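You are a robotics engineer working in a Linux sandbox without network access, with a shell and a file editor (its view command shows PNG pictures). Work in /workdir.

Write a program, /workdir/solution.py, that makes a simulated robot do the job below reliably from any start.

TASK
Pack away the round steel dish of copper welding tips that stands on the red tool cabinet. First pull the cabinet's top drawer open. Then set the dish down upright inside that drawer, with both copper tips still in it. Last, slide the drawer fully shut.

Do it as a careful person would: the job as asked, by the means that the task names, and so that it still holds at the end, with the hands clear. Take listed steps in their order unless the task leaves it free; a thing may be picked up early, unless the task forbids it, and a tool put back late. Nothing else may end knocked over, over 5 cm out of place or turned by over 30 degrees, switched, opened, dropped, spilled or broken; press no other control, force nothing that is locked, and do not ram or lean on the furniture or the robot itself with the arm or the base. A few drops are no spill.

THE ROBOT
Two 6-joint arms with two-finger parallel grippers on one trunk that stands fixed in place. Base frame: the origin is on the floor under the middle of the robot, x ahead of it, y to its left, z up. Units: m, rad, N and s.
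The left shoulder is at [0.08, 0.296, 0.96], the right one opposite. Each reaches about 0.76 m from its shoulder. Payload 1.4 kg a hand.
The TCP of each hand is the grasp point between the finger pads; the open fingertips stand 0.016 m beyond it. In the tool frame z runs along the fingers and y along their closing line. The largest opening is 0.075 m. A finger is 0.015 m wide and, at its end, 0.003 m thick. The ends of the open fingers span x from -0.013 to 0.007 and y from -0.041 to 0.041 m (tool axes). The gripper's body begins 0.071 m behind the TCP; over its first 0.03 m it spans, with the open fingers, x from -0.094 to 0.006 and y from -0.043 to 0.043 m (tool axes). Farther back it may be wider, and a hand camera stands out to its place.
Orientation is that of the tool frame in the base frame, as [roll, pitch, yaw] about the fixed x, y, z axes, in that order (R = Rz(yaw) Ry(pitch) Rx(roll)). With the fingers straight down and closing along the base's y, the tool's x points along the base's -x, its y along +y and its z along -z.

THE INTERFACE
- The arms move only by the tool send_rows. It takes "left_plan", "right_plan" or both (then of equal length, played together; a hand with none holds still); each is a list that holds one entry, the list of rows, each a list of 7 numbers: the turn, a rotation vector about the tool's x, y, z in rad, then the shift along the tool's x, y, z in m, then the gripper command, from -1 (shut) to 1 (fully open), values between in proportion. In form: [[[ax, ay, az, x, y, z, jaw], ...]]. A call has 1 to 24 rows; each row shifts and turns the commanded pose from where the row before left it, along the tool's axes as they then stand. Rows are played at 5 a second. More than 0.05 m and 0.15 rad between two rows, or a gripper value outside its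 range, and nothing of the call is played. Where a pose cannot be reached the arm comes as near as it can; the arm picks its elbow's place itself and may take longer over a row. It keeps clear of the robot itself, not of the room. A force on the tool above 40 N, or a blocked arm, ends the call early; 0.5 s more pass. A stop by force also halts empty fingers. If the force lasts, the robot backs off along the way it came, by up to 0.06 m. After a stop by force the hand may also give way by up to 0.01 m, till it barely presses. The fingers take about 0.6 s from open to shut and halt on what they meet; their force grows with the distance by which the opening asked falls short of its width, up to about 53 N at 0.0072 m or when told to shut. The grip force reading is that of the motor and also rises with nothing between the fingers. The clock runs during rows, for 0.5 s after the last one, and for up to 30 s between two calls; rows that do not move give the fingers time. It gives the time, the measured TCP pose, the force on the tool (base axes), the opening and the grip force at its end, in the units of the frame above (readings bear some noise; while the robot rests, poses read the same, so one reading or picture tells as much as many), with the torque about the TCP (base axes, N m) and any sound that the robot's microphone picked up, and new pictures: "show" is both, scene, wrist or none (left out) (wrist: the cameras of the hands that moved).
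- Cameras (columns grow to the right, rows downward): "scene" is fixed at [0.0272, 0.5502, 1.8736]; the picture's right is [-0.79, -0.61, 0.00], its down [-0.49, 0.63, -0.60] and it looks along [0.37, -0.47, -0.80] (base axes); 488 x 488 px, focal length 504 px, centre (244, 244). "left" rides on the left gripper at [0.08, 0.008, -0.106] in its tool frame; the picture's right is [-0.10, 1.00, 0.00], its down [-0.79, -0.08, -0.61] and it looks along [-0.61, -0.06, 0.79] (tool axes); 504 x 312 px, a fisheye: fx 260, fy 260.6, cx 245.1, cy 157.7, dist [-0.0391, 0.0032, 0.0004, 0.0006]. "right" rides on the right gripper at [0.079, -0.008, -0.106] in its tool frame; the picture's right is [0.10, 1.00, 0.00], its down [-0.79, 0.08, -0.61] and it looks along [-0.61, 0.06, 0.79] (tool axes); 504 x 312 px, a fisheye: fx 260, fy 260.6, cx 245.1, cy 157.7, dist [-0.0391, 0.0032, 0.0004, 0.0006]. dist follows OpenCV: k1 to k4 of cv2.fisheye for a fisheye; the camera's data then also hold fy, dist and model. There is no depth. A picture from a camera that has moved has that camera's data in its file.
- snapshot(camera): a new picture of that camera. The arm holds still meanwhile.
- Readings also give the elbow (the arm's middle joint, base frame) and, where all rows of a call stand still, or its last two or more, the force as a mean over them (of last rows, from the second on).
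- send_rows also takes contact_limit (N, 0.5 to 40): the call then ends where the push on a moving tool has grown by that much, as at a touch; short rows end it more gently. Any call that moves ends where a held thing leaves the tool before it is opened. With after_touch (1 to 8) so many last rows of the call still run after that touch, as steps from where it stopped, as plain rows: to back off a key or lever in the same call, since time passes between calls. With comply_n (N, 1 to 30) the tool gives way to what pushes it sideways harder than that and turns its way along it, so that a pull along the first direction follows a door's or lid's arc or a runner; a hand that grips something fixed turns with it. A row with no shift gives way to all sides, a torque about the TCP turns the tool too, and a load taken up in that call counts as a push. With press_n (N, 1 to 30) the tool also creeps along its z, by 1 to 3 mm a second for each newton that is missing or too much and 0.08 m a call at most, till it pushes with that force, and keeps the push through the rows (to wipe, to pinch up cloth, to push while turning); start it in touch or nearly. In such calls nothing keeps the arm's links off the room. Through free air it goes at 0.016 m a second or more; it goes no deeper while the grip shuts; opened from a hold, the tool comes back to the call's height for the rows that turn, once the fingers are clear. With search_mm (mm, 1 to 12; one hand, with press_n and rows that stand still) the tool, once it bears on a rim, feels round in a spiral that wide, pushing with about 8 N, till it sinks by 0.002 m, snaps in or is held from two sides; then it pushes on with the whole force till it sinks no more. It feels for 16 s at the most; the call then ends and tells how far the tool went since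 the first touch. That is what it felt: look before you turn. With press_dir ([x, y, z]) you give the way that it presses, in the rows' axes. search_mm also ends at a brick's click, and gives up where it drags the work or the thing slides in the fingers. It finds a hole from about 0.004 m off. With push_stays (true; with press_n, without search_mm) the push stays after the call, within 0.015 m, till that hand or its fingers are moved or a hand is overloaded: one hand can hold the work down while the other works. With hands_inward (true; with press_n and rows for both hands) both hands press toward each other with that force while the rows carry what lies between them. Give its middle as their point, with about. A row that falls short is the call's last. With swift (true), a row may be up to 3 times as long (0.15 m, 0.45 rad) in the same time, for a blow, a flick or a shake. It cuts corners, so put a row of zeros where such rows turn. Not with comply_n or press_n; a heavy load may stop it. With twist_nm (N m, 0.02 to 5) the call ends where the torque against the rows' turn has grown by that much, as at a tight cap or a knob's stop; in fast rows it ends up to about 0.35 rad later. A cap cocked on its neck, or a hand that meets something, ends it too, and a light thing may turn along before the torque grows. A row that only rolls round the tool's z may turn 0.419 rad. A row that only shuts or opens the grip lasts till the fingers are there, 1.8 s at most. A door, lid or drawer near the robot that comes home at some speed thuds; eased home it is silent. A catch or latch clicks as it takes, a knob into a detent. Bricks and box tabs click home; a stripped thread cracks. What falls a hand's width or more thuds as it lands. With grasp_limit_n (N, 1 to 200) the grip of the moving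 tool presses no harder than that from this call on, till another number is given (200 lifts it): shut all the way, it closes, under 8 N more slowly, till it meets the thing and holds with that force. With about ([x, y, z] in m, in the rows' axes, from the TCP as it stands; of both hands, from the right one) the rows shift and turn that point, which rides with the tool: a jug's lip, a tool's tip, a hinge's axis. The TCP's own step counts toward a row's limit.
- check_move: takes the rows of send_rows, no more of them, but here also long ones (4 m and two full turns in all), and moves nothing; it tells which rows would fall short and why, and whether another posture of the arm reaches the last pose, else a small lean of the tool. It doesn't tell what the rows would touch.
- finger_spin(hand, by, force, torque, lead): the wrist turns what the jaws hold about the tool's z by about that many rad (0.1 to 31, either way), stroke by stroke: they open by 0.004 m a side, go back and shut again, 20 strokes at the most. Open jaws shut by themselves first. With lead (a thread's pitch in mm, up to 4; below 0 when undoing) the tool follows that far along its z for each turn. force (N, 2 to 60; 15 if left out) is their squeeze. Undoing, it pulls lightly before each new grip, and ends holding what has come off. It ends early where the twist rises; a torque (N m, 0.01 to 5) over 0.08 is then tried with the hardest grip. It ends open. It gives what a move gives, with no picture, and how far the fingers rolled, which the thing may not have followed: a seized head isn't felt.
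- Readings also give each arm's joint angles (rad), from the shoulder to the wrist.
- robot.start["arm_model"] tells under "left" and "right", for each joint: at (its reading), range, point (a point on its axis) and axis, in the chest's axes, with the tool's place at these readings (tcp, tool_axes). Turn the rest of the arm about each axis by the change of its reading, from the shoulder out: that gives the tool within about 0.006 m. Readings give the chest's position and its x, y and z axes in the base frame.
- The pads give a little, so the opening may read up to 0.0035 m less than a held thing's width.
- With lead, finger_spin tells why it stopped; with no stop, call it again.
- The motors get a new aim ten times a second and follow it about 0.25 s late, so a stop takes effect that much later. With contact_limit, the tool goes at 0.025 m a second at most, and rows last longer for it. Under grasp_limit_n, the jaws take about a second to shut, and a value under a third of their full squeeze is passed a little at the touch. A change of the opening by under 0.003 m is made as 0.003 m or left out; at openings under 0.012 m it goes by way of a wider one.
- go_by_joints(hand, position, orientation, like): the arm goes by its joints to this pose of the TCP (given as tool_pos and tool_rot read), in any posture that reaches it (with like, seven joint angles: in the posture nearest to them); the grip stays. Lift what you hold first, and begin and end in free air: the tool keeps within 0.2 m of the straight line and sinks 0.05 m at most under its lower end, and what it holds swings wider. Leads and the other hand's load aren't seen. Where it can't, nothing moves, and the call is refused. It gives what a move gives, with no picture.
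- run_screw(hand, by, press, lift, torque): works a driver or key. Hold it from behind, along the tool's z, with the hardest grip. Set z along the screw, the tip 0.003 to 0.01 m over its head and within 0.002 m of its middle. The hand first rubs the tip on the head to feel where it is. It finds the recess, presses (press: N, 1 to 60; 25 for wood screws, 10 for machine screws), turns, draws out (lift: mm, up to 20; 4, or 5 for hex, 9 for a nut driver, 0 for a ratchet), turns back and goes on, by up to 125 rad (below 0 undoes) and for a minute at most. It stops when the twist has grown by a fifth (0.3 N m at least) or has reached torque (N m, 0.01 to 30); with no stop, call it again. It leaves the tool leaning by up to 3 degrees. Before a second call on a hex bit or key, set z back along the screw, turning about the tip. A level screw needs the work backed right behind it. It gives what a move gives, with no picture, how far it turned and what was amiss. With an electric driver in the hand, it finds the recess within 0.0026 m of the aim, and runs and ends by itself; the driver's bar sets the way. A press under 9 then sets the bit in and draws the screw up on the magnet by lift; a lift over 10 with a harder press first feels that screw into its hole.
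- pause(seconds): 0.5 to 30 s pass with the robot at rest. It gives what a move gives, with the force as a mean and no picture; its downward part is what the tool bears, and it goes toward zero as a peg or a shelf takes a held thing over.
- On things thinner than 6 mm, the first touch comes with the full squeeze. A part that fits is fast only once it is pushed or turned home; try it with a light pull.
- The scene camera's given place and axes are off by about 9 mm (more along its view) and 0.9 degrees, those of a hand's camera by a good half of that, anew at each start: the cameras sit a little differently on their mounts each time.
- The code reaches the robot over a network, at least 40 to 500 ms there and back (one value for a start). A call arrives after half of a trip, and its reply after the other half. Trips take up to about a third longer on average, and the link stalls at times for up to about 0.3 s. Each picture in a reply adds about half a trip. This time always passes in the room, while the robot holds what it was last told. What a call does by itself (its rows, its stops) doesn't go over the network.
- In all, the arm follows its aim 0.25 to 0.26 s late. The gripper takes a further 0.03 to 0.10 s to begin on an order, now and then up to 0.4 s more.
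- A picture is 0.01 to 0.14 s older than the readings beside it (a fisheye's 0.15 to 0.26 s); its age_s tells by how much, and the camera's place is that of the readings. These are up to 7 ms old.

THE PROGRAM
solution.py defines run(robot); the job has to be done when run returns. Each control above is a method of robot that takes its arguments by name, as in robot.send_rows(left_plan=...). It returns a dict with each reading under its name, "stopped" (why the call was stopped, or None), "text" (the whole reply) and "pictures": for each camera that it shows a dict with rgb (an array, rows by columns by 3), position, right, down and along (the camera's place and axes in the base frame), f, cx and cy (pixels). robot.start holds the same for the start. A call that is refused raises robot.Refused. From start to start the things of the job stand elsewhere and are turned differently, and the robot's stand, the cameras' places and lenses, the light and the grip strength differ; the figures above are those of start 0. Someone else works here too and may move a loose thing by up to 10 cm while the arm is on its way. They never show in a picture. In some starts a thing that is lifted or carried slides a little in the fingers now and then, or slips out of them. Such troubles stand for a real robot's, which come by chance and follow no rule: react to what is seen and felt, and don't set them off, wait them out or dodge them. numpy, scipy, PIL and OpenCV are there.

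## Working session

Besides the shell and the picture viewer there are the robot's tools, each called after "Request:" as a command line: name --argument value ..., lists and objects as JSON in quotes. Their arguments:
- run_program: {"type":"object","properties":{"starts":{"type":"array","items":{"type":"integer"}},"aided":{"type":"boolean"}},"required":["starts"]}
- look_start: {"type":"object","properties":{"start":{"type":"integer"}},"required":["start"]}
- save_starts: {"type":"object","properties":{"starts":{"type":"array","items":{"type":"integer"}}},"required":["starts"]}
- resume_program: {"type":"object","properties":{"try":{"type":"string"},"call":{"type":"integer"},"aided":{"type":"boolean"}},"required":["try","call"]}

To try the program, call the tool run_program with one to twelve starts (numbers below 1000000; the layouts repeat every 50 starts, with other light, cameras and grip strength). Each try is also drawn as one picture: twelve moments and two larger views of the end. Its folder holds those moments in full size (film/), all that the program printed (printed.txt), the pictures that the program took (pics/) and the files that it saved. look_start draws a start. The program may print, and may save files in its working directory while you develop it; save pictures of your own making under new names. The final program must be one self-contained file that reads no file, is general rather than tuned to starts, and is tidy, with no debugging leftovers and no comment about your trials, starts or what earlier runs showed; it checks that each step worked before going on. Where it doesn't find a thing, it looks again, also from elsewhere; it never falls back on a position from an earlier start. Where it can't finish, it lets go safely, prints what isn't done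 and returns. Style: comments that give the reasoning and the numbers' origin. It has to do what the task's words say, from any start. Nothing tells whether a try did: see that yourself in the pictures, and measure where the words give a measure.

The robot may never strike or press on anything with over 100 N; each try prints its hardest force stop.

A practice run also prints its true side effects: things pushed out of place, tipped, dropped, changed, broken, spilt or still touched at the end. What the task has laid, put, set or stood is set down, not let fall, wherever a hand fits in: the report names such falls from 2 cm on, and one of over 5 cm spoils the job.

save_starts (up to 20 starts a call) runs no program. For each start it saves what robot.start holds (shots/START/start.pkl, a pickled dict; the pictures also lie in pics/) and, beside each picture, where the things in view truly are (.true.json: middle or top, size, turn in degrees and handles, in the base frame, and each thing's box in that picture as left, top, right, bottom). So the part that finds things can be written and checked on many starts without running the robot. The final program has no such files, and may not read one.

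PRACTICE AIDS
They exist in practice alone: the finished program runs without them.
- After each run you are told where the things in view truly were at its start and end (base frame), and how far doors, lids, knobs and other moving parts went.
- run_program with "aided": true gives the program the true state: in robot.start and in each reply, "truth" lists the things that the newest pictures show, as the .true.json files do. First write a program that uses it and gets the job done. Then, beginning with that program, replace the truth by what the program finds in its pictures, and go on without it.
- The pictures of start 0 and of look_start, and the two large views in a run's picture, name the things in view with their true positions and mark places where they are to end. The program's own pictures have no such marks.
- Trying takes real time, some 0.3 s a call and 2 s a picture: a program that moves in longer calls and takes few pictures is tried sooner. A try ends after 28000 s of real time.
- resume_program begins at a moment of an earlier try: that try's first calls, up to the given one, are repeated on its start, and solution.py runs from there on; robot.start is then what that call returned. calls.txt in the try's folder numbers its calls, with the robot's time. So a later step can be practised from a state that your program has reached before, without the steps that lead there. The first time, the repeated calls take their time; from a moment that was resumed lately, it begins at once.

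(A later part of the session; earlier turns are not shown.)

```bash
cd /workdir && python3 - <<'E'
import cv2,glob,numpy as np
ims=[]
for r in ('093_start626','093_start629','094_start640','094_start647'):
    f=sorted(glob.glob('runs/%s/pics/*left.png'%r))[-1]
    im=cv2.resize(cv2.imread(f)[:230,60:420],None,fx=.7,fy=.7,interpolation=cv2.INTER_AREA);cv2.putText(im,r[-3:],(2,12),0,.45,(0,255,255),1);ims.append(im)
cv2.imwrite('pics/zlast.png',np.hstack(ims))
E
cmp solution.py runs/094_start649/solution.py && echo identical; tail -4 solution.py
```

```text
identical
        print("Done: the dish stands in the shut top drawer with both tips in it.")
    else:
        print("Not done: set the dish down. It slipped from the fingers and fell into the drawer, "
              "where it stands upright with both tips in it; the drawer is shut.")
```

View /workdir/pics/zlast.png

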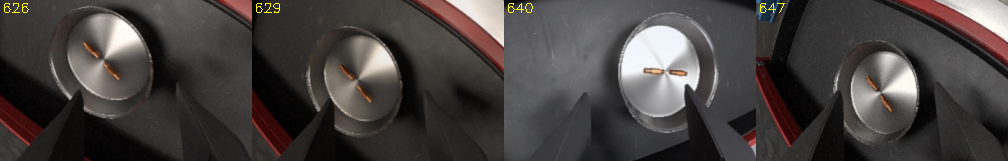

